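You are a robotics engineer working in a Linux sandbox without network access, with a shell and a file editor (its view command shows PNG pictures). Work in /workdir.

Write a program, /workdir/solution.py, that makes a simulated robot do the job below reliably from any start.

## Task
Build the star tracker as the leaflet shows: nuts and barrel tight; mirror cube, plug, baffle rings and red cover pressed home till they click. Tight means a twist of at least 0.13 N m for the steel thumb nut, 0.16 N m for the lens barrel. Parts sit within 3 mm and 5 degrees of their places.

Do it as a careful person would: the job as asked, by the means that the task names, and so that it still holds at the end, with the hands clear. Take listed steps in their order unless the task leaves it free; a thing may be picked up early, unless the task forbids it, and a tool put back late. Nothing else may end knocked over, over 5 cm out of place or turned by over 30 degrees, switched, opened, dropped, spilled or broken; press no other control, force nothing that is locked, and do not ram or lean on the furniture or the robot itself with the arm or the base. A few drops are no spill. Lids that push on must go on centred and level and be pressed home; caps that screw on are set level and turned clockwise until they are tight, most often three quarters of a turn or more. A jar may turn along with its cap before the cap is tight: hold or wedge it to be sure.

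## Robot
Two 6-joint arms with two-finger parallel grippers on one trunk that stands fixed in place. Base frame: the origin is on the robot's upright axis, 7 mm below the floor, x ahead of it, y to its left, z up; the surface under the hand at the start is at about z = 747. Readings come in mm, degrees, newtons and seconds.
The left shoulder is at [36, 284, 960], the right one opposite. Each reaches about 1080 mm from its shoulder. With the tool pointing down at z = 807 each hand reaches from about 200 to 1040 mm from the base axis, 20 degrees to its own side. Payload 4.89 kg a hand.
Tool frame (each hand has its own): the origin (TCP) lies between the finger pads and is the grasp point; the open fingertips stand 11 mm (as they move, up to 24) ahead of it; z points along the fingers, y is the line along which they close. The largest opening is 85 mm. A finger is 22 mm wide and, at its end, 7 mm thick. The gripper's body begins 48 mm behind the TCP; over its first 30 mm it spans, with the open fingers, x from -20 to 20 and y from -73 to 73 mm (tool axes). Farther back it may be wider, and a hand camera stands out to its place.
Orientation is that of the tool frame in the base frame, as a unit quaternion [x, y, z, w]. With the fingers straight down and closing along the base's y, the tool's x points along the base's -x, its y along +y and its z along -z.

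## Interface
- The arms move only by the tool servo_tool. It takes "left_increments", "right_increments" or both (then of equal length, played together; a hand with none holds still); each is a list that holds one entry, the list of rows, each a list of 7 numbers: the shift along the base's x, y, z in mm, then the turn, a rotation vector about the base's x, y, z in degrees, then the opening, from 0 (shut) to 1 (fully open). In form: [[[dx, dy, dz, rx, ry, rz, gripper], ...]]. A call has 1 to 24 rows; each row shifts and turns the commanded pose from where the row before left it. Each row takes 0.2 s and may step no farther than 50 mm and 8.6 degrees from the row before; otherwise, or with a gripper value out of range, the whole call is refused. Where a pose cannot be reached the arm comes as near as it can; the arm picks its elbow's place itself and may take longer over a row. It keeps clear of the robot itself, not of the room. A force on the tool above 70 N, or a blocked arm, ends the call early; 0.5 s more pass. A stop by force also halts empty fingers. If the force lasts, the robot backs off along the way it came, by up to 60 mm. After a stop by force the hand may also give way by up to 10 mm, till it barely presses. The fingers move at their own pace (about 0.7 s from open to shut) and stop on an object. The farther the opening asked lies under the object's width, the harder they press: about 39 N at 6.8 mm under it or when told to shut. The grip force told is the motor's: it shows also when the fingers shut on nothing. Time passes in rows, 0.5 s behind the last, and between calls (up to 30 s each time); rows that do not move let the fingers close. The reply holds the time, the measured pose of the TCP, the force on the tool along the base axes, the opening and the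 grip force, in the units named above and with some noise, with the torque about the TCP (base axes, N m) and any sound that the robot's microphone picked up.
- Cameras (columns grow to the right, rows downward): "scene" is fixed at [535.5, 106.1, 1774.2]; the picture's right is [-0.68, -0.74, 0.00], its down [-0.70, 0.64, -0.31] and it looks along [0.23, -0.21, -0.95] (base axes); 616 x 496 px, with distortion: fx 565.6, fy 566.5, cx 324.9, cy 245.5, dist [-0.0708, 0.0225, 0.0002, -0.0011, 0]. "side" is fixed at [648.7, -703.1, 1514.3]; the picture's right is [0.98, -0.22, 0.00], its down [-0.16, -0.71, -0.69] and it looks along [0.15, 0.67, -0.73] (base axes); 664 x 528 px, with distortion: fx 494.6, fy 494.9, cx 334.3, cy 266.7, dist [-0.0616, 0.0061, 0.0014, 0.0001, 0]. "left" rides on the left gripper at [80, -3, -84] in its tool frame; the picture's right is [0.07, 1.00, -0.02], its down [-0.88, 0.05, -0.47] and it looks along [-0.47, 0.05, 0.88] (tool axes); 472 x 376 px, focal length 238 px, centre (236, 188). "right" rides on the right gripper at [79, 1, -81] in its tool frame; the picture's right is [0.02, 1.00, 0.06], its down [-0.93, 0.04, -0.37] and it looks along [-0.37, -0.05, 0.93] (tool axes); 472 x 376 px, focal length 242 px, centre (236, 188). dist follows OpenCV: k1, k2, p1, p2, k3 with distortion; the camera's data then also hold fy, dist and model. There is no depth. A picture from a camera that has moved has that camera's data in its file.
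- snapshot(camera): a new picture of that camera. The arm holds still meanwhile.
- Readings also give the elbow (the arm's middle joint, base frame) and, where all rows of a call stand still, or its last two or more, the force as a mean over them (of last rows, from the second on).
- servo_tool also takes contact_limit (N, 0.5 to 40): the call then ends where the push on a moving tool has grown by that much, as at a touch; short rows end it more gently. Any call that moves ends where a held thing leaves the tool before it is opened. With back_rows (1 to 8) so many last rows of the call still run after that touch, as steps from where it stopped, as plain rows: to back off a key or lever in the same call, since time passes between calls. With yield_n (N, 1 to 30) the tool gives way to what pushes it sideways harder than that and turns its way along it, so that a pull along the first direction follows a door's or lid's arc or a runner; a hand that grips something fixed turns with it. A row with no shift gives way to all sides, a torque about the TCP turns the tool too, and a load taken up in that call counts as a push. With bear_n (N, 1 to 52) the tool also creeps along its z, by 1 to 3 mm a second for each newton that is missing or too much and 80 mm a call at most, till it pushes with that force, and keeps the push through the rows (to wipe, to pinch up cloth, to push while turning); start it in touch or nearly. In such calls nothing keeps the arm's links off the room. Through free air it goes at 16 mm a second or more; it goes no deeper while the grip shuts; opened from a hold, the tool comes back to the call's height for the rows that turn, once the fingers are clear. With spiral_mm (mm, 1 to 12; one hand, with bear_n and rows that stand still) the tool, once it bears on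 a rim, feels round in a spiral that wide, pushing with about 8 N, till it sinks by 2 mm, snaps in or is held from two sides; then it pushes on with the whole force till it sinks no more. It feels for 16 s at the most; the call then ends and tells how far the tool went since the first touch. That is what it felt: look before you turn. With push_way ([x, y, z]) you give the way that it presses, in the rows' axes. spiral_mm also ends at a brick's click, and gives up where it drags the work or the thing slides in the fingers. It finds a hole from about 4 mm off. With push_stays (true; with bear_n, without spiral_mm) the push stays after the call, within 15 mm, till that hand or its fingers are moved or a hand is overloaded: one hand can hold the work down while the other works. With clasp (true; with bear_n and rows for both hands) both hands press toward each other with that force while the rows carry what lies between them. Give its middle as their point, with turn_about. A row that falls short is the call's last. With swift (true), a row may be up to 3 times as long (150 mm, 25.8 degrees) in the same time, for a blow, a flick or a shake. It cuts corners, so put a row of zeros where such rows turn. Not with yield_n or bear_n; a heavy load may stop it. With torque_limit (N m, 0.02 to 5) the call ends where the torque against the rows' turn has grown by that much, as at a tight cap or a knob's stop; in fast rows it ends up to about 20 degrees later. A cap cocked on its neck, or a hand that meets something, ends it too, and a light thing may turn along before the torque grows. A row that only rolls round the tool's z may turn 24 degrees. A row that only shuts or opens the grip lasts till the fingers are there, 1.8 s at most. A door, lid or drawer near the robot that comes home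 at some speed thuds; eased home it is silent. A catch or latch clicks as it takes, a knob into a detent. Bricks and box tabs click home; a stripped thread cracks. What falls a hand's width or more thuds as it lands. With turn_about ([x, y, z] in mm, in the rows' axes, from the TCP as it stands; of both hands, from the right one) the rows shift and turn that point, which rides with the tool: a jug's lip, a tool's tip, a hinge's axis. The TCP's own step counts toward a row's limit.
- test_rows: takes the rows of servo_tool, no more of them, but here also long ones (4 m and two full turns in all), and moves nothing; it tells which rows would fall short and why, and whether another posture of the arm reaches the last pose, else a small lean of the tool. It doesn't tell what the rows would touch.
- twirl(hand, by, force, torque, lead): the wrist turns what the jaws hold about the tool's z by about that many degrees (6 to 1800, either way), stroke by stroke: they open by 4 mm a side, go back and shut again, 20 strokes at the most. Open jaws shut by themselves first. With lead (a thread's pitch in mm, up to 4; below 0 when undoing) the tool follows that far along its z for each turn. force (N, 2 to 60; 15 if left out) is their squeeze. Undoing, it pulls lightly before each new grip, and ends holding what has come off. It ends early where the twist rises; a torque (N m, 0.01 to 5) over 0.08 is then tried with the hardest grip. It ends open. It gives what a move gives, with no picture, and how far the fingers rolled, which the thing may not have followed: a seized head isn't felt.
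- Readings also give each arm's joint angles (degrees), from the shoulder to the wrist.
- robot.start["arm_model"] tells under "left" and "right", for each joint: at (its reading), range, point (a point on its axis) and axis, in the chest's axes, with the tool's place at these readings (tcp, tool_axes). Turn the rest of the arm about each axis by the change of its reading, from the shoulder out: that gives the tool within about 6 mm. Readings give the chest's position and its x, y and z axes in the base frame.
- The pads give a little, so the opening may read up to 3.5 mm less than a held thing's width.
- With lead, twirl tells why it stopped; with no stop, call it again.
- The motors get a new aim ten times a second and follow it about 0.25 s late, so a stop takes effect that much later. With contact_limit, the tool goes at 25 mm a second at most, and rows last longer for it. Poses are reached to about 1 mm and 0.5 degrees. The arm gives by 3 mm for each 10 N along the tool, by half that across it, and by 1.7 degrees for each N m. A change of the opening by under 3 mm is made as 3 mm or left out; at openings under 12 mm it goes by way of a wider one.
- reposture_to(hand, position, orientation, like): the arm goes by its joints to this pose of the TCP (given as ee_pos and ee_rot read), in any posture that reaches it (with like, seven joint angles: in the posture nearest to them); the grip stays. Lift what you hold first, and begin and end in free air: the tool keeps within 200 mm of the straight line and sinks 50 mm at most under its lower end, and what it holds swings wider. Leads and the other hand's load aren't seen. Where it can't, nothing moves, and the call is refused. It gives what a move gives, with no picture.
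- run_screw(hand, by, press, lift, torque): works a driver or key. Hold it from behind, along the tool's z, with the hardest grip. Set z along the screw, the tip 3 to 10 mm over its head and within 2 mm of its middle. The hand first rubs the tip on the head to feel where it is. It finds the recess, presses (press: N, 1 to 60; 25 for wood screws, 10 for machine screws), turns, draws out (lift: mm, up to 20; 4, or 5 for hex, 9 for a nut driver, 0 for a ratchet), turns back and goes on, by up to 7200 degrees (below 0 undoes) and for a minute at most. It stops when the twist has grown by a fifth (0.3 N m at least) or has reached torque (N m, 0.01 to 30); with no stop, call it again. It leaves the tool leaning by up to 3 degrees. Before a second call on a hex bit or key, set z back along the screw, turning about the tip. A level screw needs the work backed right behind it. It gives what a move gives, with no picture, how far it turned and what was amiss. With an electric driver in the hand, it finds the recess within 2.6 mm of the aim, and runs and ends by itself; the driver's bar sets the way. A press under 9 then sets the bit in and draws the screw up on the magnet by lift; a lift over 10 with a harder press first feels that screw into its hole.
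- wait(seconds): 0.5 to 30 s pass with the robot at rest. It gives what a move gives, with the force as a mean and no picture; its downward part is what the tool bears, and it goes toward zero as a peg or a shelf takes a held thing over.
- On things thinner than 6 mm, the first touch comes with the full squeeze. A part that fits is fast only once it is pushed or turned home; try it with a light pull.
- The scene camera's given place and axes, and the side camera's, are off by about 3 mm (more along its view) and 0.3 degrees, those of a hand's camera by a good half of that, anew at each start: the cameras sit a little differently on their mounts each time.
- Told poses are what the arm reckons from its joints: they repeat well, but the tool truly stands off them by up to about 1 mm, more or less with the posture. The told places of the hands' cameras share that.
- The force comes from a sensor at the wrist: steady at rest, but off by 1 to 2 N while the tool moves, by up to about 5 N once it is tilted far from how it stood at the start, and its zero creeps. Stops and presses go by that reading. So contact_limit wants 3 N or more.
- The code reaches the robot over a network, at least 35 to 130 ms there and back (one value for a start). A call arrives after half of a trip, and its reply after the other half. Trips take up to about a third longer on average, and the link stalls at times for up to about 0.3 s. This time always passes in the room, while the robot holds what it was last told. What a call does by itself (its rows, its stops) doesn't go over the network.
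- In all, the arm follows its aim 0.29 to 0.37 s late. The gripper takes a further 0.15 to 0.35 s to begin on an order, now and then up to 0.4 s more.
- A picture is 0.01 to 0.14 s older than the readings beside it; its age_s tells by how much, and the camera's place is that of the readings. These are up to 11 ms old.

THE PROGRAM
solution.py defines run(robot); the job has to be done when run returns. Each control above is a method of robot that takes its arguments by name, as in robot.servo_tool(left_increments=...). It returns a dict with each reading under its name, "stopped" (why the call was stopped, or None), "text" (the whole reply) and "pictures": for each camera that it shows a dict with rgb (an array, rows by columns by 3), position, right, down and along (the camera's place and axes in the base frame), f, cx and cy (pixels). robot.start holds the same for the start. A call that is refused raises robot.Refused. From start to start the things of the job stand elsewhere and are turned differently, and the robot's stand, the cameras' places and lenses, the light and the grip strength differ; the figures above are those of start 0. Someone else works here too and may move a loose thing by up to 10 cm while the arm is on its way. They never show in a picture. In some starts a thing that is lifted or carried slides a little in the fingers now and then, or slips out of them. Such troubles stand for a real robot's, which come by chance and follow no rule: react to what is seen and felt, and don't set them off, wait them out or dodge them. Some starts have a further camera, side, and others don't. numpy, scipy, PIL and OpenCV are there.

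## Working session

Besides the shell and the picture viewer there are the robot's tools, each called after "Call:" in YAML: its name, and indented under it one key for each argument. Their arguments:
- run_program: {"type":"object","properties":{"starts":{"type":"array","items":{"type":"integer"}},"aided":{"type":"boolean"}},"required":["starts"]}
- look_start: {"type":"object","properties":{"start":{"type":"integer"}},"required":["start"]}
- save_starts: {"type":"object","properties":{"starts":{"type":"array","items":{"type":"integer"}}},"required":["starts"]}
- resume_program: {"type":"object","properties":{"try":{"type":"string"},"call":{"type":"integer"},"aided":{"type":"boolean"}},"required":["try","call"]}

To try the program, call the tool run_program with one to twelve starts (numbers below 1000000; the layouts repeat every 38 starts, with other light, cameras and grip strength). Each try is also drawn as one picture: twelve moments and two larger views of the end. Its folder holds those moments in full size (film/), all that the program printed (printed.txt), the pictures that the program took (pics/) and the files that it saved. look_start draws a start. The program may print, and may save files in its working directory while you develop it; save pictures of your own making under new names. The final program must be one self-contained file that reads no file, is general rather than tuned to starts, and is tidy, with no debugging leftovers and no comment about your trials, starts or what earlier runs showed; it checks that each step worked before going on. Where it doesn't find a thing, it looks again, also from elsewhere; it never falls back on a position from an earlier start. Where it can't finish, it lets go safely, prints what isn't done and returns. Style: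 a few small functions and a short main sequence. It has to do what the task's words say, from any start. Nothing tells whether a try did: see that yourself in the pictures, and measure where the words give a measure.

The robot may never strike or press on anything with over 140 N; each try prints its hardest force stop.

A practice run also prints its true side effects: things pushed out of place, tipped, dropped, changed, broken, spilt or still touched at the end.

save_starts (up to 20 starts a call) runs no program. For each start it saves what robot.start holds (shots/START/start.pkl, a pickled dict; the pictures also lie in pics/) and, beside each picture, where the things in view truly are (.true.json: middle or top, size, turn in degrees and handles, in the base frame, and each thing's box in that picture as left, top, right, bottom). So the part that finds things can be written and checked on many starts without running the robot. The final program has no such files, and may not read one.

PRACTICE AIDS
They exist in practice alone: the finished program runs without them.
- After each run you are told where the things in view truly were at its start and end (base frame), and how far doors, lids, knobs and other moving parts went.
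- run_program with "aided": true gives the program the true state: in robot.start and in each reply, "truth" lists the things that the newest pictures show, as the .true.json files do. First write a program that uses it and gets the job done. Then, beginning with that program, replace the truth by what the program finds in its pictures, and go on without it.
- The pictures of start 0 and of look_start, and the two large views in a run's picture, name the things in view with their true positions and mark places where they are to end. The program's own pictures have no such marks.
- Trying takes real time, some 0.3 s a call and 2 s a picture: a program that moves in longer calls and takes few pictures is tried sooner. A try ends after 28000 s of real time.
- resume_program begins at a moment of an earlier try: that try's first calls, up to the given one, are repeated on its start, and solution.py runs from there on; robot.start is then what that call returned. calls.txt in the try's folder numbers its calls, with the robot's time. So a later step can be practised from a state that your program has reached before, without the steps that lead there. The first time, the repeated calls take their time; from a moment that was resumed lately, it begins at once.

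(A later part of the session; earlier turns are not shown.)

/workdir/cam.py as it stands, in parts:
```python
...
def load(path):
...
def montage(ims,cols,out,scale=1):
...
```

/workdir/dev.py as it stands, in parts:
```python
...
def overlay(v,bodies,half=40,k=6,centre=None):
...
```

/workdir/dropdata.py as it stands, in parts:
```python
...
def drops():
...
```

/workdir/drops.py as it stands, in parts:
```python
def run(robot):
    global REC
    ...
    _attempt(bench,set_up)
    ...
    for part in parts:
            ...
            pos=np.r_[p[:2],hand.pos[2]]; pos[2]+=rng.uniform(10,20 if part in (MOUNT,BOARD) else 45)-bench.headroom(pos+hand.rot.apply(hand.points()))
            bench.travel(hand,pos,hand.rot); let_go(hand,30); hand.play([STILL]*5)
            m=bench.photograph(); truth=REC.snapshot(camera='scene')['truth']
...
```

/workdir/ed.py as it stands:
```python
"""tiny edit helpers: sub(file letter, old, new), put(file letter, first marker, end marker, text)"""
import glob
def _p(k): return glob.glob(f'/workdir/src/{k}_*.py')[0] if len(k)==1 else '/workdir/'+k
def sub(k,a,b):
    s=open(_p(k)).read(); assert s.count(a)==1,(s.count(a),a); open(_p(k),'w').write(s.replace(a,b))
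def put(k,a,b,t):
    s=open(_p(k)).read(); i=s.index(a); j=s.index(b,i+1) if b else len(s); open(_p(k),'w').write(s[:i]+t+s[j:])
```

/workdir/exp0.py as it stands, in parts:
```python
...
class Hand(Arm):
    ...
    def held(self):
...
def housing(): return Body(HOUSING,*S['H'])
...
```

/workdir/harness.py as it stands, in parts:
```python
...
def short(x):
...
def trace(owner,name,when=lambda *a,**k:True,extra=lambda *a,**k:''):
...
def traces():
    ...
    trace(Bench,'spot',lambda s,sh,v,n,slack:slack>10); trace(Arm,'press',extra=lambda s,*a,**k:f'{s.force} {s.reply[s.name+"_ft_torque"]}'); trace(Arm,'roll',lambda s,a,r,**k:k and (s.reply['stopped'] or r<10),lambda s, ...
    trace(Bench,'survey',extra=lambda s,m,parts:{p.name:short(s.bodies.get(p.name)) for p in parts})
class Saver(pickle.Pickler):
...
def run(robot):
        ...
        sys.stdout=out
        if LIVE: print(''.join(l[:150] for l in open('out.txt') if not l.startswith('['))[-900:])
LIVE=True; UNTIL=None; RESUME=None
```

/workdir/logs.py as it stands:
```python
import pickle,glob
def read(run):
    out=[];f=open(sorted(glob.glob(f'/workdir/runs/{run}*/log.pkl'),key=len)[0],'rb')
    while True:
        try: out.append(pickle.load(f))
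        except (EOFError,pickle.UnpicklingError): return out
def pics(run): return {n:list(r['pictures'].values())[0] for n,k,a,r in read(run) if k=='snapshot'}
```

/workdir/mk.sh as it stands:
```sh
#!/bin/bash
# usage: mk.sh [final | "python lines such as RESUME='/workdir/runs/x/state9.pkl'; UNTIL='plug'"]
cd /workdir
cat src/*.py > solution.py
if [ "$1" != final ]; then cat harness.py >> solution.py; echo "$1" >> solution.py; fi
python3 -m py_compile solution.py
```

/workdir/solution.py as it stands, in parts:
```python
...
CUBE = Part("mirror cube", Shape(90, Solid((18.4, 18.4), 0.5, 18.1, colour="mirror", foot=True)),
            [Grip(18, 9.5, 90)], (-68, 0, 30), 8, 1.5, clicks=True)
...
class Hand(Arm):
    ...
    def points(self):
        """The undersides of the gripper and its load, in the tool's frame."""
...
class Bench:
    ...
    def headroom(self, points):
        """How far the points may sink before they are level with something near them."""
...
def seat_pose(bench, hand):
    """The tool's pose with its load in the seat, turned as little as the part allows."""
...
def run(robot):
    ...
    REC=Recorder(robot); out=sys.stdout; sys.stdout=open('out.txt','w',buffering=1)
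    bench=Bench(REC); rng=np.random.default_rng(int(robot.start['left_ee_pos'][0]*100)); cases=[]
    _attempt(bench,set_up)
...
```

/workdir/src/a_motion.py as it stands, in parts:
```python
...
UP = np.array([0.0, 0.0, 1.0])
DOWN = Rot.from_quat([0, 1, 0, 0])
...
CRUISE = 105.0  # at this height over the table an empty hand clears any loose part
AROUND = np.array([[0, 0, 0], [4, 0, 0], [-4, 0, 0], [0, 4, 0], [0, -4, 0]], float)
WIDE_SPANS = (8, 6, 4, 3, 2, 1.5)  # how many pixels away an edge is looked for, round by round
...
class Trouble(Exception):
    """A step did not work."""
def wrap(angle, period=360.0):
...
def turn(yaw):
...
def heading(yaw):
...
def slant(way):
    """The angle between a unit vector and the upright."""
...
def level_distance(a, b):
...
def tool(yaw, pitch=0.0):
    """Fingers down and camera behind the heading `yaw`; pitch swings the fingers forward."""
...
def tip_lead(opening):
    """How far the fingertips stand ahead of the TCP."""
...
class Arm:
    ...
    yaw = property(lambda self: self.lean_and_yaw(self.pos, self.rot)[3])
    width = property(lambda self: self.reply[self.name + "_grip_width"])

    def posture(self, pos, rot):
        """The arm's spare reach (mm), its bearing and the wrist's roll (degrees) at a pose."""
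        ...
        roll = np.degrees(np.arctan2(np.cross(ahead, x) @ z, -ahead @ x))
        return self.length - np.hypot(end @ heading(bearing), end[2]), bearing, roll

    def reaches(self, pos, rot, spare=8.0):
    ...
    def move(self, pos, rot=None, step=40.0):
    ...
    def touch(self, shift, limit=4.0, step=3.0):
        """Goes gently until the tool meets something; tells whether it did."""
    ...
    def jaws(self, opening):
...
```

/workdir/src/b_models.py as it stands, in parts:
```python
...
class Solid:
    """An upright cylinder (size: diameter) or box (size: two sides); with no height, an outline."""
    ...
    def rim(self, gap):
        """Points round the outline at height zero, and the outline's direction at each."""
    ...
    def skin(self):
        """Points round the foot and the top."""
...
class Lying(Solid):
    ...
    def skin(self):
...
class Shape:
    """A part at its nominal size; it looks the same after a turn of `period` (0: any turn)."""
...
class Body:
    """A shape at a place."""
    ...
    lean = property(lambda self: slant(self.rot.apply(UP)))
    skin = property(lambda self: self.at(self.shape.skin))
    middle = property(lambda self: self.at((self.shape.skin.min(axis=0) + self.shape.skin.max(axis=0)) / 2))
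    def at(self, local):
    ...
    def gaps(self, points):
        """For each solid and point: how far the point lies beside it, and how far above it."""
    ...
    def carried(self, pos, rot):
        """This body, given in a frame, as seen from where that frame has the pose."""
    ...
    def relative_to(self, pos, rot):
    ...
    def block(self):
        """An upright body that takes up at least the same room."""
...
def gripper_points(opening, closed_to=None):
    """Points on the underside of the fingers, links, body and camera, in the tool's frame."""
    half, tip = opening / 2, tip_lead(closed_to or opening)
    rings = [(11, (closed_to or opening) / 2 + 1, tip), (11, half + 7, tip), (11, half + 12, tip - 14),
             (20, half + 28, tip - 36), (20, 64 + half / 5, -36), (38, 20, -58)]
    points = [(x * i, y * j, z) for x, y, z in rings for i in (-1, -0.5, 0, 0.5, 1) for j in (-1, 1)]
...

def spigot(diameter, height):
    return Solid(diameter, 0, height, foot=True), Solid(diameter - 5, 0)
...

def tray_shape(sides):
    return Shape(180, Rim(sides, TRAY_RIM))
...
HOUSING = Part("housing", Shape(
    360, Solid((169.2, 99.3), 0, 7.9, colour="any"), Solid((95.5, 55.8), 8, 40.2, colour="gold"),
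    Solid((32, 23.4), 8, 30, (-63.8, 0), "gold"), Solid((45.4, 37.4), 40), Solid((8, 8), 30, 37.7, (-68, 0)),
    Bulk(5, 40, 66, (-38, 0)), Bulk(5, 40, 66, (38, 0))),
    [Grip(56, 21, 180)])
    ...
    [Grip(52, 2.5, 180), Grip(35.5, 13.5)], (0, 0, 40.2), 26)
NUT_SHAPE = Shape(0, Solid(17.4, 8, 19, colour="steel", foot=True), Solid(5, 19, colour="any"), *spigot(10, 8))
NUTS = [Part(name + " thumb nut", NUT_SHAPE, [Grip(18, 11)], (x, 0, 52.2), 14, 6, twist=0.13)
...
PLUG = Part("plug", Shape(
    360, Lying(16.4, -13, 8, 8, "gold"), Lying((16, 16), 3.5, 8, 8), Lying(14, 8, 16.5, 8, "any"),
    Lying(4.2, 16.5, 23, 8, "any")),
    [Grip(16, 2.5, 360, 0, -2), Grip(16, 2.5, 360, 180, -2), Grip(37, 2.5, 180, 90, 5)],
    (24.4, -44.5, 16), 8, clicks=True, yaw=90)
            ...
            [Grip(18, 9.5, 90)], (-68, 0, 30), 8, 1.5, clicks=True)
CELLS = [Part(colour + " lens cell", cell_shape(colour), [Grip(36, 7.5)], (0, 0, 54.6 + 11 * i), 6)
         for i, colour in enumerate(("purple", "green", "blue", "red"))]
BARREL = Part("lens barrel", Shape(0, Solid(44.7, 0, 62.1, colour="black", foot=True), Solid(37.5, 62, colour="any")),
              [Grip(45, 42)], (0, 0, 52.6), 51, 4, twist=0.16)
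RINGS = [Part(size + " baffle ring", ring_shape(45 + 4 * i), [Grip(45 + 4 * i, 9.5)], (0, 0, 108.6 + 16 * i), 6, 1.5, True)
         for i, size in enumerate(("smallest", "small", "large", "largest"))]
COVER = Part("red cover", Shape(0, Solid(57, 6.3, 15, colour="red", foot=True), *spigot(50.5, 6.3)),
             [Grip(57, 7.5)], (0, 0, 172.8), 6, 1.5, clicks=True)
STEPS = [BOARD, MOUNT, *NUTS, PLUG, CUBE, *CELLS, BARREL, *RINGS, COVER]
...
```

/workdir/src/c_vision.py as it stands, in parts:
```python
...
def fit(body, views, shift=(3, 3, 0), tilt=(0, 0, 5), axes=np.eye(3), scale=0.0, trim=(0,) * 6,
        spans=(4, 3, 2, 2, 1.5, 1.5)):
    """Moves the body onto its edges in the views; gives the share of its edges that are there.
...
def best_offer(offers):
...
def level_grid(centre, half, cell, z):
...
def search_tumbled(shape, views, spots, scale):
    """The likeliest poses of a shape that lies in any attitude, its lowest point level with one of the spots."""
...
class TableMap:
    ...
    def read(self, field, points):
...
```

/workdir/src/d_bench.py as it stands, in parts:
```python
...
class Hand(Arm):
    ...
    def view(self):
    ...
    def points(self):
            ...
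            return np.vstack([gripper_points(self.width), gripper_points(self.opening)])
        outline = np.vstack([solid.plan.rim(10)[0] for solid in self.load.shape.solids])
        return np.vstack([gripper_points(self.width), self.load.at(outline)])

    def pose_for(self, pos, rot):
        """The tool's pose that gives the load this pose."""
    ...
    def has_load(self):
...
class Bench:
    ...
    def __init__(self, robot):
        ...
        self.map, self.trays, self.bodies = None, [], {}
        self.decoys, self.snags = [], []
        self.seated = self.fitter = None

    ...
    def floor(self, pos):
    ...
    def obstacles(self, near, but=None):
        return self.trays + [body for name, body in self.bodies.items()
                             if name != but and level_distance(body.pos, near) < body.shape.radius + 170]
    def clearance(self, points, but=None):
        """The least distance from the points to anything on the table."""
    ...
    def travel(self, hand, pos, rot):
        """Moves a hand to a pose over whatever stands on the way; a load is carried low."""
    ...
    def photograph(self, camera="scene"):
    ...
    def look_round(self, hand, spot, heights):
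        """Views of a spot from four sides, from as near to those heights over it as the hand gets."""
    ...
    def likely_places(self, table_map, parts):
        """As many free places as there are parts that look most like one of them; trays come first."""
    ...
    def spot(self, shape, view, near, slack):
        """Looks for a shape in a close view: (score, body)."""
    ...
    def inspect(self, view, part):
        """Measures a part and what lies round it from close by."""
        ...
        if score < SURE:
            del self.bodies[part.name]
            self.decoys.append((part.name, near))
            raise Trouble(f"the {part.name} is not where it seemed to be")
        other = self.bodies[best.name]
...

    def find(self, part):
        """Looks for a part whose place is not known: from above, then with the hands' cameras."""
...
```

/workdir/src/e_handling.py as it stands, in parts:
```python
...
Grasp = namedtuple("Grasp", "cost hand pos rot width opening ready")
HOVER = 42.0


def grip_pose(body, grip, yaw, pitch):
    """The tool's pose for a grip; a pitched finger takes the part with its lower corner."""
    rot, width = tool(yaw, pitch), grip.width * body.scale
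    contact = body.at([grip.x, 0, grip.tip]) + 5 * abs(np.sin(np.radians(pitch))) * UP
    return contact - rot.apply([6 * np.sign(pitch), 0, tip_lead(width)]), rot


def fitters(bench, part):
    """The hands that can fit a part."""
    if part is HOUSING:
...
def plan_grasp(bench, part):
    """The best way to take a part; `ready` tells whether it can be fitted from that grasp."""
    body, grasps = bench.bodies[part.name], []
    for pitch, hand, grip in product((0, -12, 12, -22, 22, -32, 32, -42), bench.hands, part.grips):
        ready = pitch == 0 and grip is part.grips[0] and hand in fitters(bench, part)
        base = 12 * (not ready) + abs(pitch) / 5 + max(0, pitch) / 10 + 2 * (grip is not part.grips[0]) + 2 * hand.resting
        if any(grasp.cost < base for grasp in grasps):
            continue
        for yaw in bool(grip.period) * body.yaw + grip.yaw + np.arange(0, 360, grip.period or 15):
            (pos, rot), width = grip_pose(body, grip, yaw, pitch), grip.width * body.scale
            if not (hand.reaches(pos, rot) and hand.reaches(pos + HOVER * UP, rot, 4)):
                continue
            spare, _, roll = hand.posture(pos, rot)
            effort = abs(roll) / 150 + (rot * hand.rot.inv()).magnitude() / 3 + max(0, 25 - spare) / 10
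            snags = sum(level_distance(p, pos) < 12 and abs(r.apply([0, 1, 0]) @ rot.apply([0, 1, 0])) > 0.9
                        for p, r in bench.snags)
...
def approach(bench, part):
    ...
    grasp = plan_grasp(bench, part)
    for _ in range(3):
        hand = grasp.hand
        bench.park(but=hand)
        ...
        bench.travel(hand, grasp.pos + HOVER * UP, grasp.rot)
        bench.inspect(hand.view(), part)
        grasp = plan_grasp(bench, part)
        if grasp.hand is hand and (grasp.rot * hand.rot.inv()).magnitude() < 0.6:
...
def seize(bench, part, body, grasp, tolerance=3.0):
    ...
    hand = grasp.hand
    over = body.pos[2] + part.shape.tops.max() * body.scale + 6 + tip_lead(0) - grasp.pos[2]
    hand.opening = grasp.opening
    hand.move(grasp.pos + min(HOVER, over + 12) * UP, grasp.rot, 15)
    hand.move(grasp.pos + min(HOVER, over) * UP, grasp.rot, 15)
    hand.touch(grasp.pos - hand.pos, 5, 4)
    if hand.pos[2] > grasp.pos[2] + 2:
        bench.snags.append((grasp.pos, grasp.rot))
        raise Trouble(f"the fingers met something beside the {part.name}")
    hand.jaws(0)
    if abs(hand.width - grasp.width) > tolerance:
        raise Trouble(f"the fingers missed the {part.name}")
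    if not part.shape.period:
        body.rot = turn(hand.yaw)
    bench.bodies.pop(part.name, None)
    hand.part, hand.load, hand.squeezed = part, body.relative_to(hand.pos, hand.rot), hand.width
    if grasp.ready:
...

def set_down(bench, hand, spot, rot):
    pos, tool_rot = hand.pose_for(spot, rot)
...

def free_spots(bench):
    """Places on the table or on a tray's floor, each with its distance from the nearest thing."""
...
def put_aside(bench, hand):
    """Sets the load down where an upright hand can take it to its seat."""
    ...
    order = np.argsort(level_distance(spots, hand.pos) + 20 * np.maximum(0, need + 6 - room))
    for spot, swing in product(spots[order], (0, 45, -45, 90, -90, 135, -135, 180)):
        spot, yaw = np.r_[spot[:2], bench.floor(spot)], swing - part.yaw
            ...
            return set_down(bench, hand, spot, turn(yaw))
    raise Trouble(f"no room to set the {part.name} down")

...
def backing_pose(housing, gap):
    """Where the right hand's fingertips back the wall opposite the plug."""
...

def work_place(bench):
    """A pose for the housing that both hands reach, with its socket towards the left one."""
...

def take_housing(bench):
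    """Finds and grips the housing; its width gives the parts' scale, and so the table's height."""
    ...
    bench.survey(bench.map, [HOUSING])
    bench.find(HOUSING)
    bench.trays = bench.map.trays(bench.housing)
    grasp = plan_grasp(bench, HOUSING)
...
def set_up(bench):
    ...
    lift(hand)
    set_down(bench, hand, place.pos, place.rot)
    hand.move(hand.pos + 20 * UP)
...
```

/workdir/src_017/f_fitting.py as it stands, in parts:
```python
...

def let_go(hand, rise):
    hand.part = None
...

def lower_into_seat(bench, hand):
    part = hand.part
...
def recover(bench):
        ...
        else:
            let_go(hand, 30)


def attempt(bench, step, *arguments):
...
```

View /workdir/v/b.png

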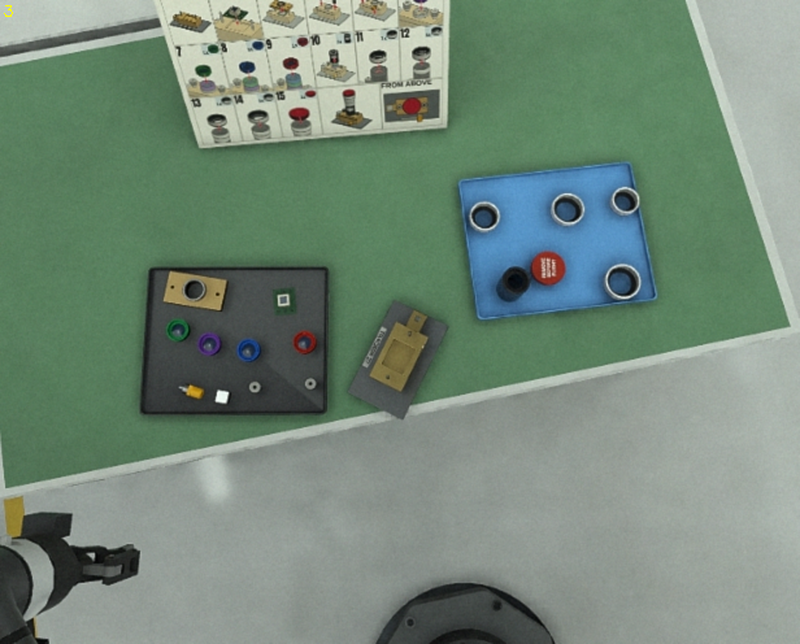

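```bash
cd /workdir && python3 - <<'E'
from ed import *
put('e','def work_place','def take_housing','''def place_merit(bench, body):
    """How well a pose suits the housing: clear all round, and if possible in reach of both hands."""
    outline = body.at(1.03 * body.shape.solids[0].rim(10)[0])
    edge = bench.map.read(bench.map.to_edge, outline).min()
    gap, backing = min(edge, bench.clearance(outline)), backing_pose(body, 8)
    if gap < 2 or not bench.hands[1].reaches(backing[0] + HOVER * UP, backing[1], 25):
        return -np.inf
    plugging = body.at([PLUG.seat[0], -70, 42]), tool(body.yaw + 90)
    room = min(bench.clearance(pos + rot.apply(gripper_points(40))) for pos, rot in (backing, plugging))
    reach = min(hand.posture(body.pos + height * UP, DOWN)[0] for hand, height in zip(bench.hands, (170, 235)))
    return (min(gap, 20) + 0.15 * min(edge, 70) + 0.4 * min(reach, 70) + 30 * (reach > 10) + 2 * min(room, 8)
            - 0.1 * abs(wrap(body.yaw - 180)))


def work_place(bench):
    """The best pose for the housing with its socket towards the left hand."""
    spots, room = free_spots(bench)
    spots = [np.r_[spot[:2], bench.table] for spot in spots[room > 46]
             if all(level_distance(spot, hand.shoulder) < 1060 for hand in bench.hands)]
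    spots = [spot for spot in spots if bench.floor(spot) == bench.table and bench.hands[0].reaches(spot + 170 * UP, DOWN, 10)
             and any(hand.reaches(spot + 235 * UP, DOWN, 10) for hand in bench.hands)]
    places = [Body(HOUSING.shape, spot, turn(yaw), bench.scale) for spot, yaw in product(spots, range(135, 226, 15))]
    merit, place = best_offer((place_merit(bench, place), place) for place in places)
    if place is None or merit == -np.inf:
        raise Trouble("no place for the housing that both hands reach")
    return place


''')
put('b','def spigot','def tray_shape','''def spigot(diameter, height, bore):
    return Solid(diameter, 0, height, foot=True), Solid(bore, 0)


def cell_shape(colour):
    return Shape(0, Solid(36.1, 6.1, 16.1, colour=colour, foot=True), Solid(30.3, 16.1), *spigot(27, 6, 22))


def ring_shape(diameter):
    return Shape(0, Solid(diameter + 0.3, 7.8, 22.1, colour="steel", foot=True),
                 Solid(diameter - 6, 22.1, colour="any"), *spigot(diameter - 10.5, 7.7, diameter - 15))


''')
sub('b','*spigot(50.5, 6.3)','*spigot(50.5, 6.3, 46.5)')
sub('b','Solid(17.4, 8, 19, colour="steel", foot=True), Solid(5, 19, colour="any"), *spigot(10, 8))','Solid(17.2, 8.6, 19, colour="steel", foot=True), Solid(5, 19, colour="any"), *spigot(10, 8.6, 5))')
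E
export OMP_NUM_THREADS=1 OPENBLAS_NUM_THREADS=1; python3 t9.py | grep -v alt; (python3 t7.py "range(0,38,2)" > a.txt 2>&1 &  python3 t7.py "range(1,38,2)" > b.txt 2>&1; wait) ; sort -n a.txt b.txt | sed 's/ baffle ring//g; s/ lens cell//g; s/lens //g; s/ w[0-9]*//g; s/lean/L/g' | cut -c1-170
```

```text
014_start14 279 mirror cube [-3.4  0.8  1.  -1.2]
014_start14 461 small baffle ring [-5.1  1.2  0.8 -1.9]
016_start10 281 green lens cell [-2.1  0.3  0.8 -0.9]
016_start6 108 lens mount [1.6 0.4 0.3 0.6]
board 19 dz [-1.4  0.   1.1] tilt [0.4 0.9] sup [74.2 92.2] scale [-1.1 -0.1  1.2]
mount 19 dz [-0.9  0.3  1.6] tilt [0.4 1. ] sup [32.7 80.3] scale [-1.6 -0.7  0.6]
nut 43 dz [-1.2  0.1  1.1] tilt [0.5 1.6] sup [59.2 74.1] scale [-0.9  0.3  2.8]
plug 16 dz [-1.4 -0.2  0.2] tilt [1.3 1.9] sup [56.9 72.2] scale [-1.2 -0.7 -0. ]
cube 11 dz [-3.4  0.3  1. ] tilt [0.4 1.5] sup [78.6 93.8] scale [-1.6 -1.2  0.3]
cell 39 dz [-2.1  0.2  1.2] tilt [0.4 2. ] sup [65.5 80.4] scale [-2.5 -1.   0. ]
barrel 9 dz [-0.8 -0.2  1.5] tilt [0.7 1. ] sup [74.1 78.8] scale [-1.5 -0.4  0.1]
ring 37 dz [-5.1  0.4  1.5] tilt [0.5 1.4] sup [68.6 78.8] scale [-2.3 -0.5  0.4]
cover 9 dz [-0.4  0.1  0.7] tilt [0.3 1.3] sup [75.2 85.5] scale [-1.3 -0.2  1.1]
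0 [742.8 -36.  747. ]/180.0 20/1/0s 
1 [753.6  -3.6 749. ]/180.0 20/1/0s WRONG red 477 | WRONG red cover 549 | plug: l c16 L12
2 [ 699.6 -122.4  736. ]/180.0 19/1/0s WRONG purple 766 | WRONG red 478 | WRONG smallest 623 | WRONG red cover 540 | mount: l c14 L0 | red: r c48 L22
3 [742.8 -57.6 735. ]/180.0 19/1/0s detector board: l c16 L12
4 [764.4 -14.4 731. ]/180.0 19/2/0s WRONG red 791 | WRONG smallest 210 | WRONG small 157 | WRONG red cover 803
5 [764.4 -25.2 738. ]/180.0 19/2/0s plug: l c14 L0 | small: r c16 L12
6 [764.4 -25.2 747. ]/-165.0 19/2/0s 
7 [732.   28.8 743. ]/180.0 19/2/0s 
8 [732.  -79.2 732. ]/180.0 19/1/0s WRONG smallest 102 | WRONG large 94 | WRONG largest 154 | detector board: l c21 L32 | mount: l c18 L12
9 [753.6   7.2 749. ]/180.0 19/1/0s mount: l c14 L0 | plug: l c19 L0
10 [ 710.4 -144.   750. ]/165.0 18/1/0s 
11 [764.4 -14.4 737. ]/180.0 18/1/0s 
12 [732.   39.6 739. ]/180.0 18/1/0s red cover: r c17 L12
13 [764.4 -25.2 737. ]/180.0 18/2/0s detector board: l c16 L12 | mount: l c18 L12
14 [732.  -68.4 735. ]/165.0 19/0/0s plug: l c26 L42
15 [764.4 -25.2 738. ]/165.0 19/1/0s detector board: l c17 L12 | mount: l c19 L12
16 [742.8 -57.6 735. ]/180.0 18/1/0s mount: l c14 L0
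17 [732.   50.4 741. ]/180.0 18/1/0s 
18 [ 742.8 -154.8  732. ]/-135.0 18/0/0s detector board: r c23 L42 | mount: l c19 L12 | blue: r c17 L12 | red: l c16 L12
19 [742.8 -36.  746. ]/165.0 18/2/0s 
20 [786.  -25.2 744. ]/150.0 19/1/0s detector board: l c16 L12 | mount: l c18 L12 | mirror cube: l c12 L0
21 [753.6  82.8 730. ]/180.0 19/1/0s plug: l c30 L42 | smallest: r c16 L12
22 [742.8 -14.4 743. ]/180.0 19/1/0s WRONG smallest 171 | WRONG small 180 | WRONG large 210 | WRONG largest 154
23 [732.  -79.2 735. ]/165.0 19/1/0s mount: l c18 L12
24 [721.2 -79.2 746. ]/165.0 18/1/0s mount: l c18 L12
25 [742.8   7.2 750. ]/180.0 18/2/0s 
26 [688.8 136.8 738. ]/180.0 18/1/0s WRONG large 143
27 [764.4 -14.4 741. ]/180.0 18/1/0s WRONG barrel 141 | WRONG small 199 | WRONG large 159 | WRONG largest 191 | detector board: l c16 L12
28 [742.8 -46.8 748. ]/180.0 19/1/0s 
29 [721.2  50.4 735. ]/180.0 19/2/0s 
30 [764.4 -14.4 740. ]/-165.0 19/1/0s 
31 [ 699.6 -187.2  739. ]/165.0 19/1/0s detector board: r c16 L12 | mount: l c18 L12 | plug: l c16 L0
32 [786.   39.6 741. ]/-165.0 19/1/0s smallest: r c17 L12 | large: r c16 L12 | red cover: r c16 L12
33 [775.2 -36.  734. ]/180.0 20/1/0s mount: l c17 L12
34 [764.4 -25.2 750. ]/180.0 20/1/0s mount: l c14 L0
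35 [764.4 158.4 733. ]/-165.0 20/1/0s mount: l c14 L0 | smallest: r c20 L22 | small: l c17 L12 | large: r c18 L22 | largest: r c12 L0 | red cover: r c12 L0
36 [753.6 -46.8 736. ]/180.0 20/1/0s housing: r c16 L12
37 [764.4 -25.2 735. ]/165.0 19/2/0s WRONG small 111 | WRONG large 118
```

```bash
cd /workdir && export OMP_NUM_THREADS=1 OPENBLAS_NUM_THREADS=1; sed "s#src/#src_017/#" t7.py > t7old.py; (python3 t7old.py "[1,4,22]" | cut -c1-150 & python3 - <<'E'
exec(open('dev.py').read())
for s in (1,4,22):
    class Rb: start=pickle.load(open(f'shots/{s}/start.pkl','rb'))
    T=json.load(open(f'shots/{s}/pics/000_scene.true.json'))['things']; h=T[0]
    print(s,[t['name'][:9] for t in T if 'baffle' in t['name']])
montage([np.array(load(f'shots/{s}/pics/000_scene.png')['rgb'],np.uint8) for s in (1,4,22)],3,'v/b.png',.6)
E
wait)
```

```text
1 ['smallest ', 'small baf', 'large baf', 'largest b', 'baffle co']
4 ['smallest ', 'small baf', 'large baf', 'largest b', 'baffle co']
22 ['smallest ', 'small baf', 'large baf', 'largest b', 'baffle co']
1 [753.6  -3.6 749. ]/180.0 18/1/0s WRONG red lens cell 477 | WRONG red cover 549 | plug: l c16 lean12 w15
4 [764.4 -14.4 731. ]/180.0 18/1/0s WRONG red lens cell 791 | WRONG smallest baffle ring 210 | WRONG small baffle ring 157 | WRONG red cover 803
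22 [742.8 -14.4 743. ]/180.0 19/1/0s WRONG smallest baffle ring 171 | WRONG small baffle ring 180 | WRONG large baffle ring 210 | WRONG largest baffle
```

View /workdir/v/b.png

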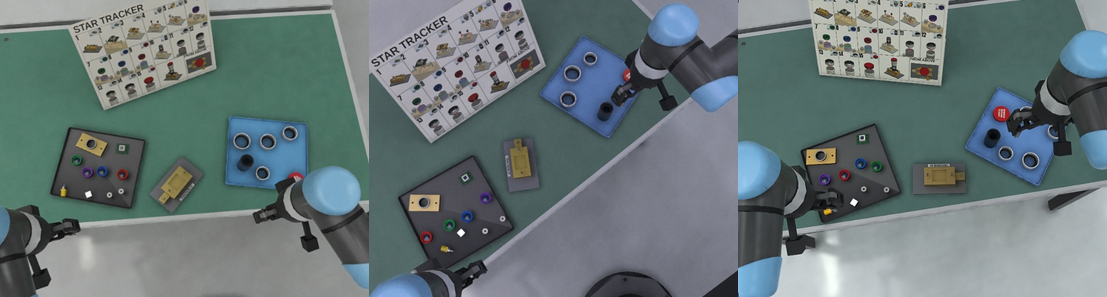

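```bash
cd /workdir && python3 - <<'E'
exec(open('/workdir/dropdata.py').read())
D=drops(); P=pickle.load(open('t11.pkl','rb')); h=D[0][1].hands[0]; print(h.hand,h.wrist,h.side_step,h.length,h.shoulder)
m=pickle.load(open('shots/0/start.pkl','rb'))['arm_model']['left']
for k in range(7): print(m['at'][k],m['range'][k],m['point'][k],m['axis'][k])
for extra in ([],[Solid(40,0)],[Solid(39,0)],[Solid(41,0)],[Solid(40,0),Solid(45,33),Solid(45,51)],[Solid(40,0),Solid(45,32),Solid(45,50)]):
    sh=Shape(0,*BARREL.shape.solids,*extra); r=[]
    for i in (5,13,21,28,36):
        d,b,part,near,views,scene,t,bodies=D[i]; B=Body(sh,*P[i],b.scale); C=Body(sh,B.at([0,0,62]),B.rot*DOWN,b.scale)
        r.append('%.2f/%.2f'%tuple(fit(X,views,(4,4,4),(12,12,12)) for X in (B,C)))
    print(*r)
ims=[]
for i in (5,13,21,28,29):
    d,b,part,near,views,scene,t,bodies=D[i]; B=Body(part.shape if i==29 else Shape(0,Solid(30,62)),*P[i],b.scale); ims.append(overlay(views[0 if i==13 else 1],[B],62,2,np.array(t['centre'])))
montage(ims,5,'v/b.png',1)
E
```

```text
241.97896 99.99563999999998 -133.98966 816.9766342750333 [ 60.  420.1 959.9]
9.81 [-170.0, 170.0] [60.0, 420.0, 0.0] [0.0, 0.0, -1.0]
0.69 [-95.0, 112.0] [36.5, 284.0, 0.0] [0.1704, 0.9854, 0.0]
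0.0 [0.0, 0.0] [36.5, 284.0, 0.0] [0.0, 0.0, 0.0]
98.41 [2.0, 164.0] [63.8, 412.2, 425.0] [0.1704, 0.9854, 0.0]
99.09 [-66.0, 273.0] [445.2, 346.3, 363.0] [-0.1704, -0.9854, 0.0]
89.98 [-170.0, 170.0] [423.6, 221.1, 363.0] [0.9854, -0.1704, -0.0002]
9.84 [-175.0, 175.0] [522.1, 204.0, 263.0] [0.0003, 0.0004, 1.0]
0.85/0.74 0.93/0.83 0.84/0.84 0.84/0.75 0.97/0.81
0.78/0.75 0.87/0.86 0.80/0.83 0.76/0.75 0.81/0.81
0.77/0.76 0.83/0.86 0.80/0.83 0.75/0.74 0.84/0.81
0.80/0.75 0.89/0.86 0.80/0.84 0.79/0.75 0.90/0.81
0.67/0.60 0.73/0.68 0.69/0.66 0.65/0.61 0.75/0.70
0.71/0.60 0.76/0.68 0.72/0.66 0.68/0.61 0.74/0.70
```

View /workdir/v/b.png

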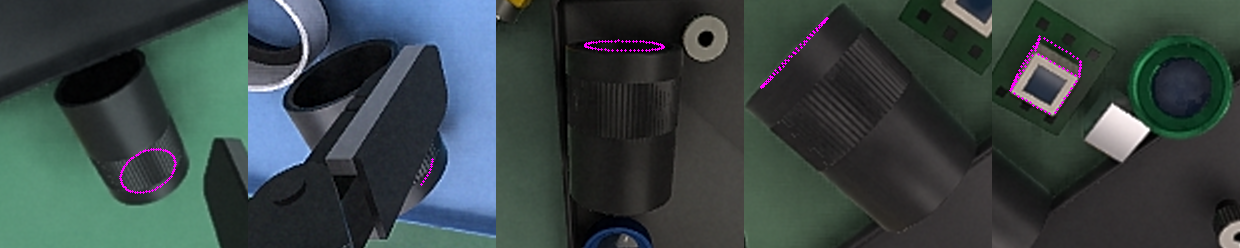

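```bash
cd /workdir && python3 - <<'E'
from ed import *
sub('a','''        return self.length - np.hypot(end @ heading(bearing), end[2]), bearing, roll
''','''        spare = self.length - np.hypot(end @ heading(bearing), end[2])
        return spare if (end + self.shoulder - pos)[2] > WRIST_ROOM else -np.inf, bearing, roll
''')
sub('a',"AROUND = np","WRIST_ROOM = 95.0  # the wrist stays this far above the TCP, and so off the table\nAROUND = np")
sub('d','''        outline = np.vstack([solid.plan.rim(10)[0] for solid in self.load.shape.solids])
        return np.vstack([gripper_points(self.width), self.load.at(outline)])''','''        return np.vstack([gripper_points(self.width), self.load.skin])''')
sub('d',"        self.decoys, self.snags = [], []\n","        self.clues, self.decoys, self.snags = {}, [], []\n")
sub('d',"return self.trays + [body for name","return self.trays + [body.block() for name")
sub('d','''            del self.bodies[part.name]
            self.decoys.append((part.name, near))
            raise''','''            self.lose(part, near)
            raise''')
put('d','    def find(self, part):','','''    def lose(self, part, near):
        """Forgets where a part lies, but for a place to look for it."""
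        self.bodies.pop(part.name, None)
        self.clues[part.name] = np.r_[near[:2], self.table]

    def resting_spots(self, part, near):
        """Where the underside of a part may have come to rest: on the ground, on another thing or in its seat."""
        ground = level_grid(near, 112, 4, self.table).reshape(-1, 3)
        spots = np.vstack([ground + height * UP for height in np.arange(2, 180, 6)])
        borne, free = spots[:, 2] < self.table + 3, True
        for body in self.obstacles(near):
            beside, above = body.gaps(spots)
            borne |= ((beside < 0.7 * part.shape.radius) & (np.abs(above + 4.5) < 7.5)).any(axis=0)
            free &= ((beside > 0) | (above > -12)).all(axis=0)
        return np.vstack([spots[borne & free], self.housing.at(part.seat)])

    def examine(self, part, near):
        """Looks from four sides for a part that may lie in any attitude; tells whether it is there."""
        def measured(body):
            support = fit(body, views, (4, 4, 4), (12, 12, 12), spans=(8, *WIDE_SPANS))
            lowest = min(body.skin, key=lambda point: point[2])
            new = all(np.linalg.norm(body.middle - other.middle) > 7 for other in self.bodies.values())
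            return new * support - 0.04 * max(0, self.floor(lowest) - lowest[2] - 1.5), body

        hand = min(self.hands, key=lambda hand: level_distance(hand.shoulder, near) + 80 * hand.resting)
        views = self.look_round(hand, near, [95] * 4)
        support, body = best_offer(map(measured, search_tumbled(part.shape, views, self.resting_spots(part, near), self.scale)))
        if support < 0.58:
            return False
        floor = self.floor(body.pos)
        if body.lean < 5 and abs(body.pos[2] - floor) < 2.5:
            body = Body(part.shape, np.r_[body.pos[:2], floor], turn(body.yaw), self.scale)
        self.bodies[part.name] = body
        return True

    def places_to_look(self, part):
        """Where a part was last, then where the fixed cameras see something like it."""
        if part.name in self.clues:
            yield self.clues[part.name]
        for camera in ("scene", "side"):
            if camera in self.robot.start["pictures"]:
                for place in self.likely_places(self.photograph(camera), [part]):
                    yield np.r_[place[:2], self.table]
                    self.decoys.append((part.name, place))

    def find(self, part):
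        if part.name not in self.bodies and not any(self.examine(part, near) for near in self.places_to_look(part)):
            raise Trouble(f"the {part.name} cannot be seen")
''')
put('e','def grip_pose','def fitters','''def grip_pose(body, grip, yaw, pitch):
    """The tool's pose for a grip; a pitched finger takes the part with its lower corner."""
    rot, angle = body.rot * tool(yaw - body.yaw, pitch), np.radians(pitch)
    contact = body.at([grip.x, 0, grip.tip + 5 * abs(np.sin(angle))])
    lead = tip_lead(grip.width * body.scale) - 3 * (pitch == SIDEWAYS)
    return contact - rot.apply([6 * np.sign(np.sin(2 * angle)), 0, lead]), rot


''')
sub('e',"HOVER = 42.0\n","HOVER = 42.0\nSIDEWAYS, BACKWARDS = -60, -145  # pitches, in its own frame, for a part that lies on its side or on its head\nPITCHES = (0, -12, 12, -22, 22, -32, 32, -42, SIDEWAYS, BACKWARDS)\n")
sub('e',"product((0, -12, 12, -22, 22, -32, 32, -42), bench","product(PITCHES, bench")
sub('e',"ready = pitch == 0 and grip","ready = pitch == 0 and body.upright and grip")
sub('e','''            if not (hand.reaches(pos, rot) and hand.reaches(pos + HOVER * UP, rot, 4)):
                continue
            spare, _, roll = hand.posture(pos, rot)
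            effort = abs(roll) / 150 + (rot * hand.rot.inv()).magnitude() / 3 + max(0, 25 - spare) / 10
''','''            lean, lowest = slant(rot.apply(-UP)), (pos + rot.apply(gripper_points(width)))[:, 2].min()
            if lean > 45 or lowest < bench.floor(body.middle) or not hand.reaches(pos, rot) \\
                    or not hand.reaches(pos + HOVER * UP, rot, 4):
                continue
            spare, _, roll = hand.posture(pos, rot)
            effort = (abs(roll) / 150 + (rot * hand.rot.inv()).magnitude() / 3 + max(0, 25 - spare) / 10
                      + lean / 10 + 30 * abs(rot.apply([0, 1, 0])[2]))
''')
sub('e',"abs(pitch) / 5 + max(0, pitch) / 10","abs(pitch) / 10 + max(0, pitch) / 10")
sub('e','''        bench.inspect(hand.view(), part)
''','''        if not bench.bodies[part.name].upright:
            return grasp
        bench.inspect(hand.view(), part)
''')
sub('e',"over = body.pos[2] + part.shape.tops.max() * body.scale + 6 + tip_lead(0) - grasp.pos[2]","over = body.skin[:, 2].max() + 6 + tip_lead(0) - grasp.pos[2]")
put('e','''    if hand.pos[2] > grasp.pos[2] + 2:''','''    hand.part, hand.load, hand.squeezed''','''    if hand.pos[2] > grasp.pos[2] + 2:
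        bench.snags.append((grasp.pos, grasp.rot))
        raise Trouble(f"the fingers met something beside the {part.name}")
    hand.jaws(0)
    if abs(hand.width - grasp.width) > tolerance:
        raise Trouble(f"the fingers missed the {part.name}")
    if grasp.ready and not part.shape.period:
        body.rot = turn(hand.yaw)
''')
sub('e',"    hand.opening = grasp.opening\n","    hand.opening = grasp.opening\n    bench.lose(part, body.pos)\n")
put('e','def set_down','def free_spots','''def landing_pose(hand, spot, yaw):
    """The tool's pose with its load on a spot: upright, or on its side if it is held by the wrong end."""
    pos, rot = hand.pose_for(spot, turn(yaw))
    if slant(rot.apply(-UP)) < 75:
        return pos, rot
    load = hand.load.carried(spot, tool(yaw, SIDEWAYS))
    return 2 * spot - np.r_[load.middle[:2], load.skin[:, 2].min()], tool(yaw, SIDEWAYS)


def set_down(bench, hand, spot, yaw):
    part, (pos, rot) = hand.part, landing_pose(hand, spot, yaw)
    bench.travel(hand, pos + 14 * UP, rot)
    hand.touch(-20 * UP)
    if not hand.has_load():
        raise Trouble(f"the {part.name} slipped out")
    bench.bodies[part.name], hand.part = Body(hand.load.shape, spot, turn(yaw), bench.scale), None
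    if hand.held.lean > 30:
        bench.lose(part, spot)
    hand.jaws(hand.width + 12)
    hand.move(hand.pos + 30 * UP, step=15)


''')
put('e','''    for spot, swing in product(spots[order]''','''    raise Trouble(f"no room''','''    yaws = sorted(range(0, 360, 30), key=lambda yaw: (landing_pose(hand, hand.pos, yaw)[1] * hand.rot.inv()).magnitude())
    for spot, yaw in product(spots[order], yaws):
        spot = np.r_[spot[:2], bench.floor(spot)]
        again = grip_pose(Body(None, spot, turn(yaw), bench.scale), part.grips[0], yaw * (part is PLUG), 0)
        pos, rot = landing_pose(hand, spot, yaw)
        if any(taker.reaches(again[0] + HOVER * UP, again[1], 30) and abs(taker.posture(*again)[2]) < 140 for taker in takers) \\
                and hand.reaches(pos, rot, 20) and hand.reaches(pos + HOVER * UP, rot, 20) \\
                and bench.clearance(pos + rot.apply(gripper_points(hand.width + 14))) > 4:
            return set_down(bench, hand, spot, yaw)
''')
sub('e',"set_down(bench, hand, place.pos, place.rot)","set_down(bench, hand, place.pos, place.yaw)")
sub('e','''    bench.find(HOUSING)
''','''    if HOUSING.name not in bench.bodies:
        raise Trouble("the housing cannot be seen")
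''')
sub('e','''    for _ in range(3):
        grasp = approach''','''    for _ in range(4):
        grasp = approach''')
sub('b',"    skin = property(","    upright = property(lambda self: self.lean < 0.01)\n    skin = property(")
sub('b',"(38, 20, -58)]","(38, 20, -58), (45, 30, -150), (55, 40, -250)]")
sub('b','''"""Points on the underside of the fingers, links, body and camera''','''"""Points on the underside of the fingers, links, body, wrist and camera''')
sub('f','''        else:
            let_go(hand, 30)
''','''            continue
        if hand.part is not None:
            bench.lose(hand.part, hand.pos)
        hand.part = None
        hand.jaws(hand.width + 8)
        hand.move(hand.pos + 30 * UP, step=10)
''')
put('f','def let_go','def lower_into_seat','')
sub('drops.py','let_go(hand,30);','hand.part=None; hand.jaws(hand.width+8); hand.move(hand.pos+30*UP);')
E
cat > t12.py <<'E'
exec(open('/workdir/dropdata.py').read())
from multiprocessing import Pool
cv2.setNumThreads(1)
D=drops()
def one(i):
    d,b,part,near,views,scene,t,bodies=D[i]; c=np.array(t['centre']); t0=time.process_time()
    b.bodies={n:Body(next(p.shape for p in [HOUSING]+STEPS if p.name==n),B.pos,B.rot,B.scale) for n,B in bodies.items() if n[-1]!='x'}; b.look_round=lambda *a:views; b.clues={}
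    b.trays=[Body(tray_shape(2*B.shape.solids[0].half),B.pos,B.rot) for B in b.trays]
    if not b.examine(part,near): return f'{i} {part.name} NONE'
    B=b.bodies[part.name]; e=np.linalg.norm(B.middle-c); t1=time.process_time()
    try:
        g=plan_grasp(b,part); s=f'c{g.cost:.0f} L{slant(g.rot.apply(-UP)):.0f}'
        h=g.hand; h.reply=dict(h.reply); h.reply[h.name+'_ee_pos']=g.pos+20*UP; h.reply[h.name+'_ee_rot']=g.rot.as_quat(); h.reply[h.name+'_grip_width']=g.width
        h.part,h.load=part,B.relative_to(g.pos,g.rot); del b.bodies[part.name]
        spot,yaw=put_aside(b,h); s+=f'>{slant(landing_pose(h,spot,yaw)[1].apply(-UP)):.0f} d{level_distance(spot,g.pos):.0f}'
    except Trouble as x: s=str(x)
    return f"{i} {part.name.split()[-1]} {t['tilt']:.0f}/{B.lean:.0f} {s} {t1-t0:.0f}/{time.process_time()-t1:.0f}s"+(f' <<<e{e:.0f}' if e>4 or abs(t['tilt']-B.lean)>8 else '')
set_down=lambda b,h,spot,yaw:(spot,yaw)
I=eval(sys.argv[1]) if len(sys.argv)>1 else range(39)
print(' | '.join(Pool(2).map(one,I)))
E
export OMP_NUM_THREADS=1 OPENBLAS_NUM_THREADS=1; timeout 570 python3 t12.py
```

```text
0 mount 16/16 c17 L16>0 d142 26/0s | 1 nut 90/90 the far thumb nut is out of reach 7/0s | 2 ring 168/168 c30 L23>60 d93 11/0s | 3 cell 13/14 c21 L14>0 d123 8/0s | 4 cover 180/178 c34 L36>60 d188 12/0s | 5 barrel 90/90 c25 L31>60 d5 7/0s | 6 cell 0/0 c1 L0>0 d86 7/0s | 7 cube 90/0 c3 L0>0 d70 4/0s <<<e1 | 8 mount 0/0 c6 L0>0 d95 18/0s | 9 nut 67/69 c23 L28>42 d66 6/0s | 10 smallest baffle ring NONE | 11 cell 24/26 c16 L26>0 d80 7/0s | 12 cover 30/29 c22 L6>32 d147 10/0s | 13 barrel 90/90 c25 L30>60 d117 8/0s | 14 cell 12/12 c14 L12>0 d59 7/0s | 15 cube 90/0 c1 L0>0 d25 4/0s <<<e2 | 16 mount 11/11 c16 L11>0 d80 25/0s | 17 ring 18/18 c15 L18>0 d170 14/0s | 18 cell 180/180 c31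 L35>60 d4 7/0s | 19 cover 29/29 c16 L29>0 d290 9/1s | 20 board 19/20 c20 L20>0 d26 8/0s | 21 barrel 90/90 c53 L30>60 d80 7/0s | 22 mount 17/17 c17 L5>12 d129 29/0s | 23 nut 90/87 the far thumb nut is out of reach 6/0s <<<e9 | 24 ring 46/46 c22 L25>22 d129 10/0s | 25 cell 41/40 c18 L40>0 d26 7/0s | 26 cover 28/27 c18 L27>0 d143 12/0s | 27 board 0/0 c1 L0>0 d9 8/0s | 28 barrel 90/90 c27 L31>60 d5 8/0s | 29 cube 0/10 c17 L22>12 d31 4/0s <<<e2 | 30 nut 67/67 c20 L25>42 d5 5/0s | 31 mount 19/19 c18 L19>0 d213 31/0s | 32 nut 90/88 the far thumb nut is out of reach 6/0s | 33 ring 0/0 c3 L0>0 d133 11/0s | 34 cover 29/29 c18 L8>22 d76 10/0s | 35 board 0/0 c1 L0>0 d89 11/0s | 36 barrel 180/180 c30 L35>60 d119 8/0s | 37 cell 32/32 c18 L1>32 d75 7/0s | 38 cube 28/27 c23 L38>12 d60 5/0s
```

```bash
cd /workdir && python3 - <<'E'
from ed import *
sub('e','''    lead = tip_lead(grip.width * body.scale) - 3 * (pitch == SIDEWAYS)
    return contact - rot.apply([6 * np.sign(np.sin(2 * angle)), 0, lead]), rot
''','''    pad = np.array([0, 0, -2] if pitch == SIDEWAYS else [6 * np.sign(np.sin(2 * angle)), 0, 0])
    return contact - rot.apply(pad + tip_lead(grip.width * body.scale) * UP), rot
''')
sub('harness.py',"    trace(Bench,'survey'","    trace(Bench,'examine',extra=lambda s,p,n:(short(s.bodies[p.name]),round(s.bodies[p.name].lean)) if p.name in s.bodies else '')\n    trace(Bench,'survey'")
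sub('harness.py',"''.join(l[:150] for l","''.join(l.replace('Trying again: the ','').replace('arm fell short: stopped in','').split(';')[0].rstrip()[:150]+' | ' for l")
E
cat > drops2.py <<'E'

_line_up,DROPPED=line_up,[]
def line_up(bench,hand,way):
    part=hand.part; rng=np.random.default_rng(int(bench.robot.start['left_ee_pos'][0]*100)+STEPS.index(part))
    if part.name in DROPPED or part is CUBE or rng.random()>DROP_RATE: return _line_up(bench,hand,way)
    DROPPED.append(part.name); kind=rng.random()
    ok=lambda p: hand.reaches(p+120*UP,hand.rot,40) and bench.map.read(bench.map.to_edge,p)>110
    others=[b for n,b in bench.bodies.items() if ok(b.pos) and n!='housing']
    if kind<0.15:
        pos,rot=seat_pose(bench,hand); bench.travel(hand,pos-(part.entry*bench.scale+12)*way+12*UP,rot)
    else:
        if others and kind<0.65:
            o=others[rng.integers(len(others))]; rim=o.at(o.shape.solids[0].plan.rim(4)[0]); p=rim[rng.integers(len(rim))]
            w=p-o.pos; p=p+w/np.linalg.norm(w)*rng.uniform(0.1,0.5)*part.shape.radius
        else:
            rim=np.array([p for t in bench.trays for p in t.at(t.shape.solids[0].rim(10)[0]) if ok(p)]); p=rim[rng.integers(len(rim))]+rng.normal(0,3,3)
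        pos=np.r_[p[:2],hand.pos[2]]; pos[2]+=rng.uniform(10,25)-bench.headroom(pos+hand.rot.apply(hand.points()))
        bench.travel(hand,pos,hand.rot)
    hand.jaws(hand.width+10)
    raise Trouble(f'the DROP {part.name}')
E
export OMP_NUM_THREADS=1 OPENBLAS_NUM_THREADS=1; python3 t12.py "[1,23,32,5]"; ./mk.sh "DROP_RATE=0.4" && cat drops2.py >> solution.py
```

```text
1 nut 90/90 c79 L31>60 d50 7/0s | 23 nut 90/87 c31 L27>60 d68 6/0s <<<e9 | 32 nut 90/88 the far thumb nut is out of reach 5/0s | 5 barrel 90/90 c25 L31>60 d3 7/0s
```

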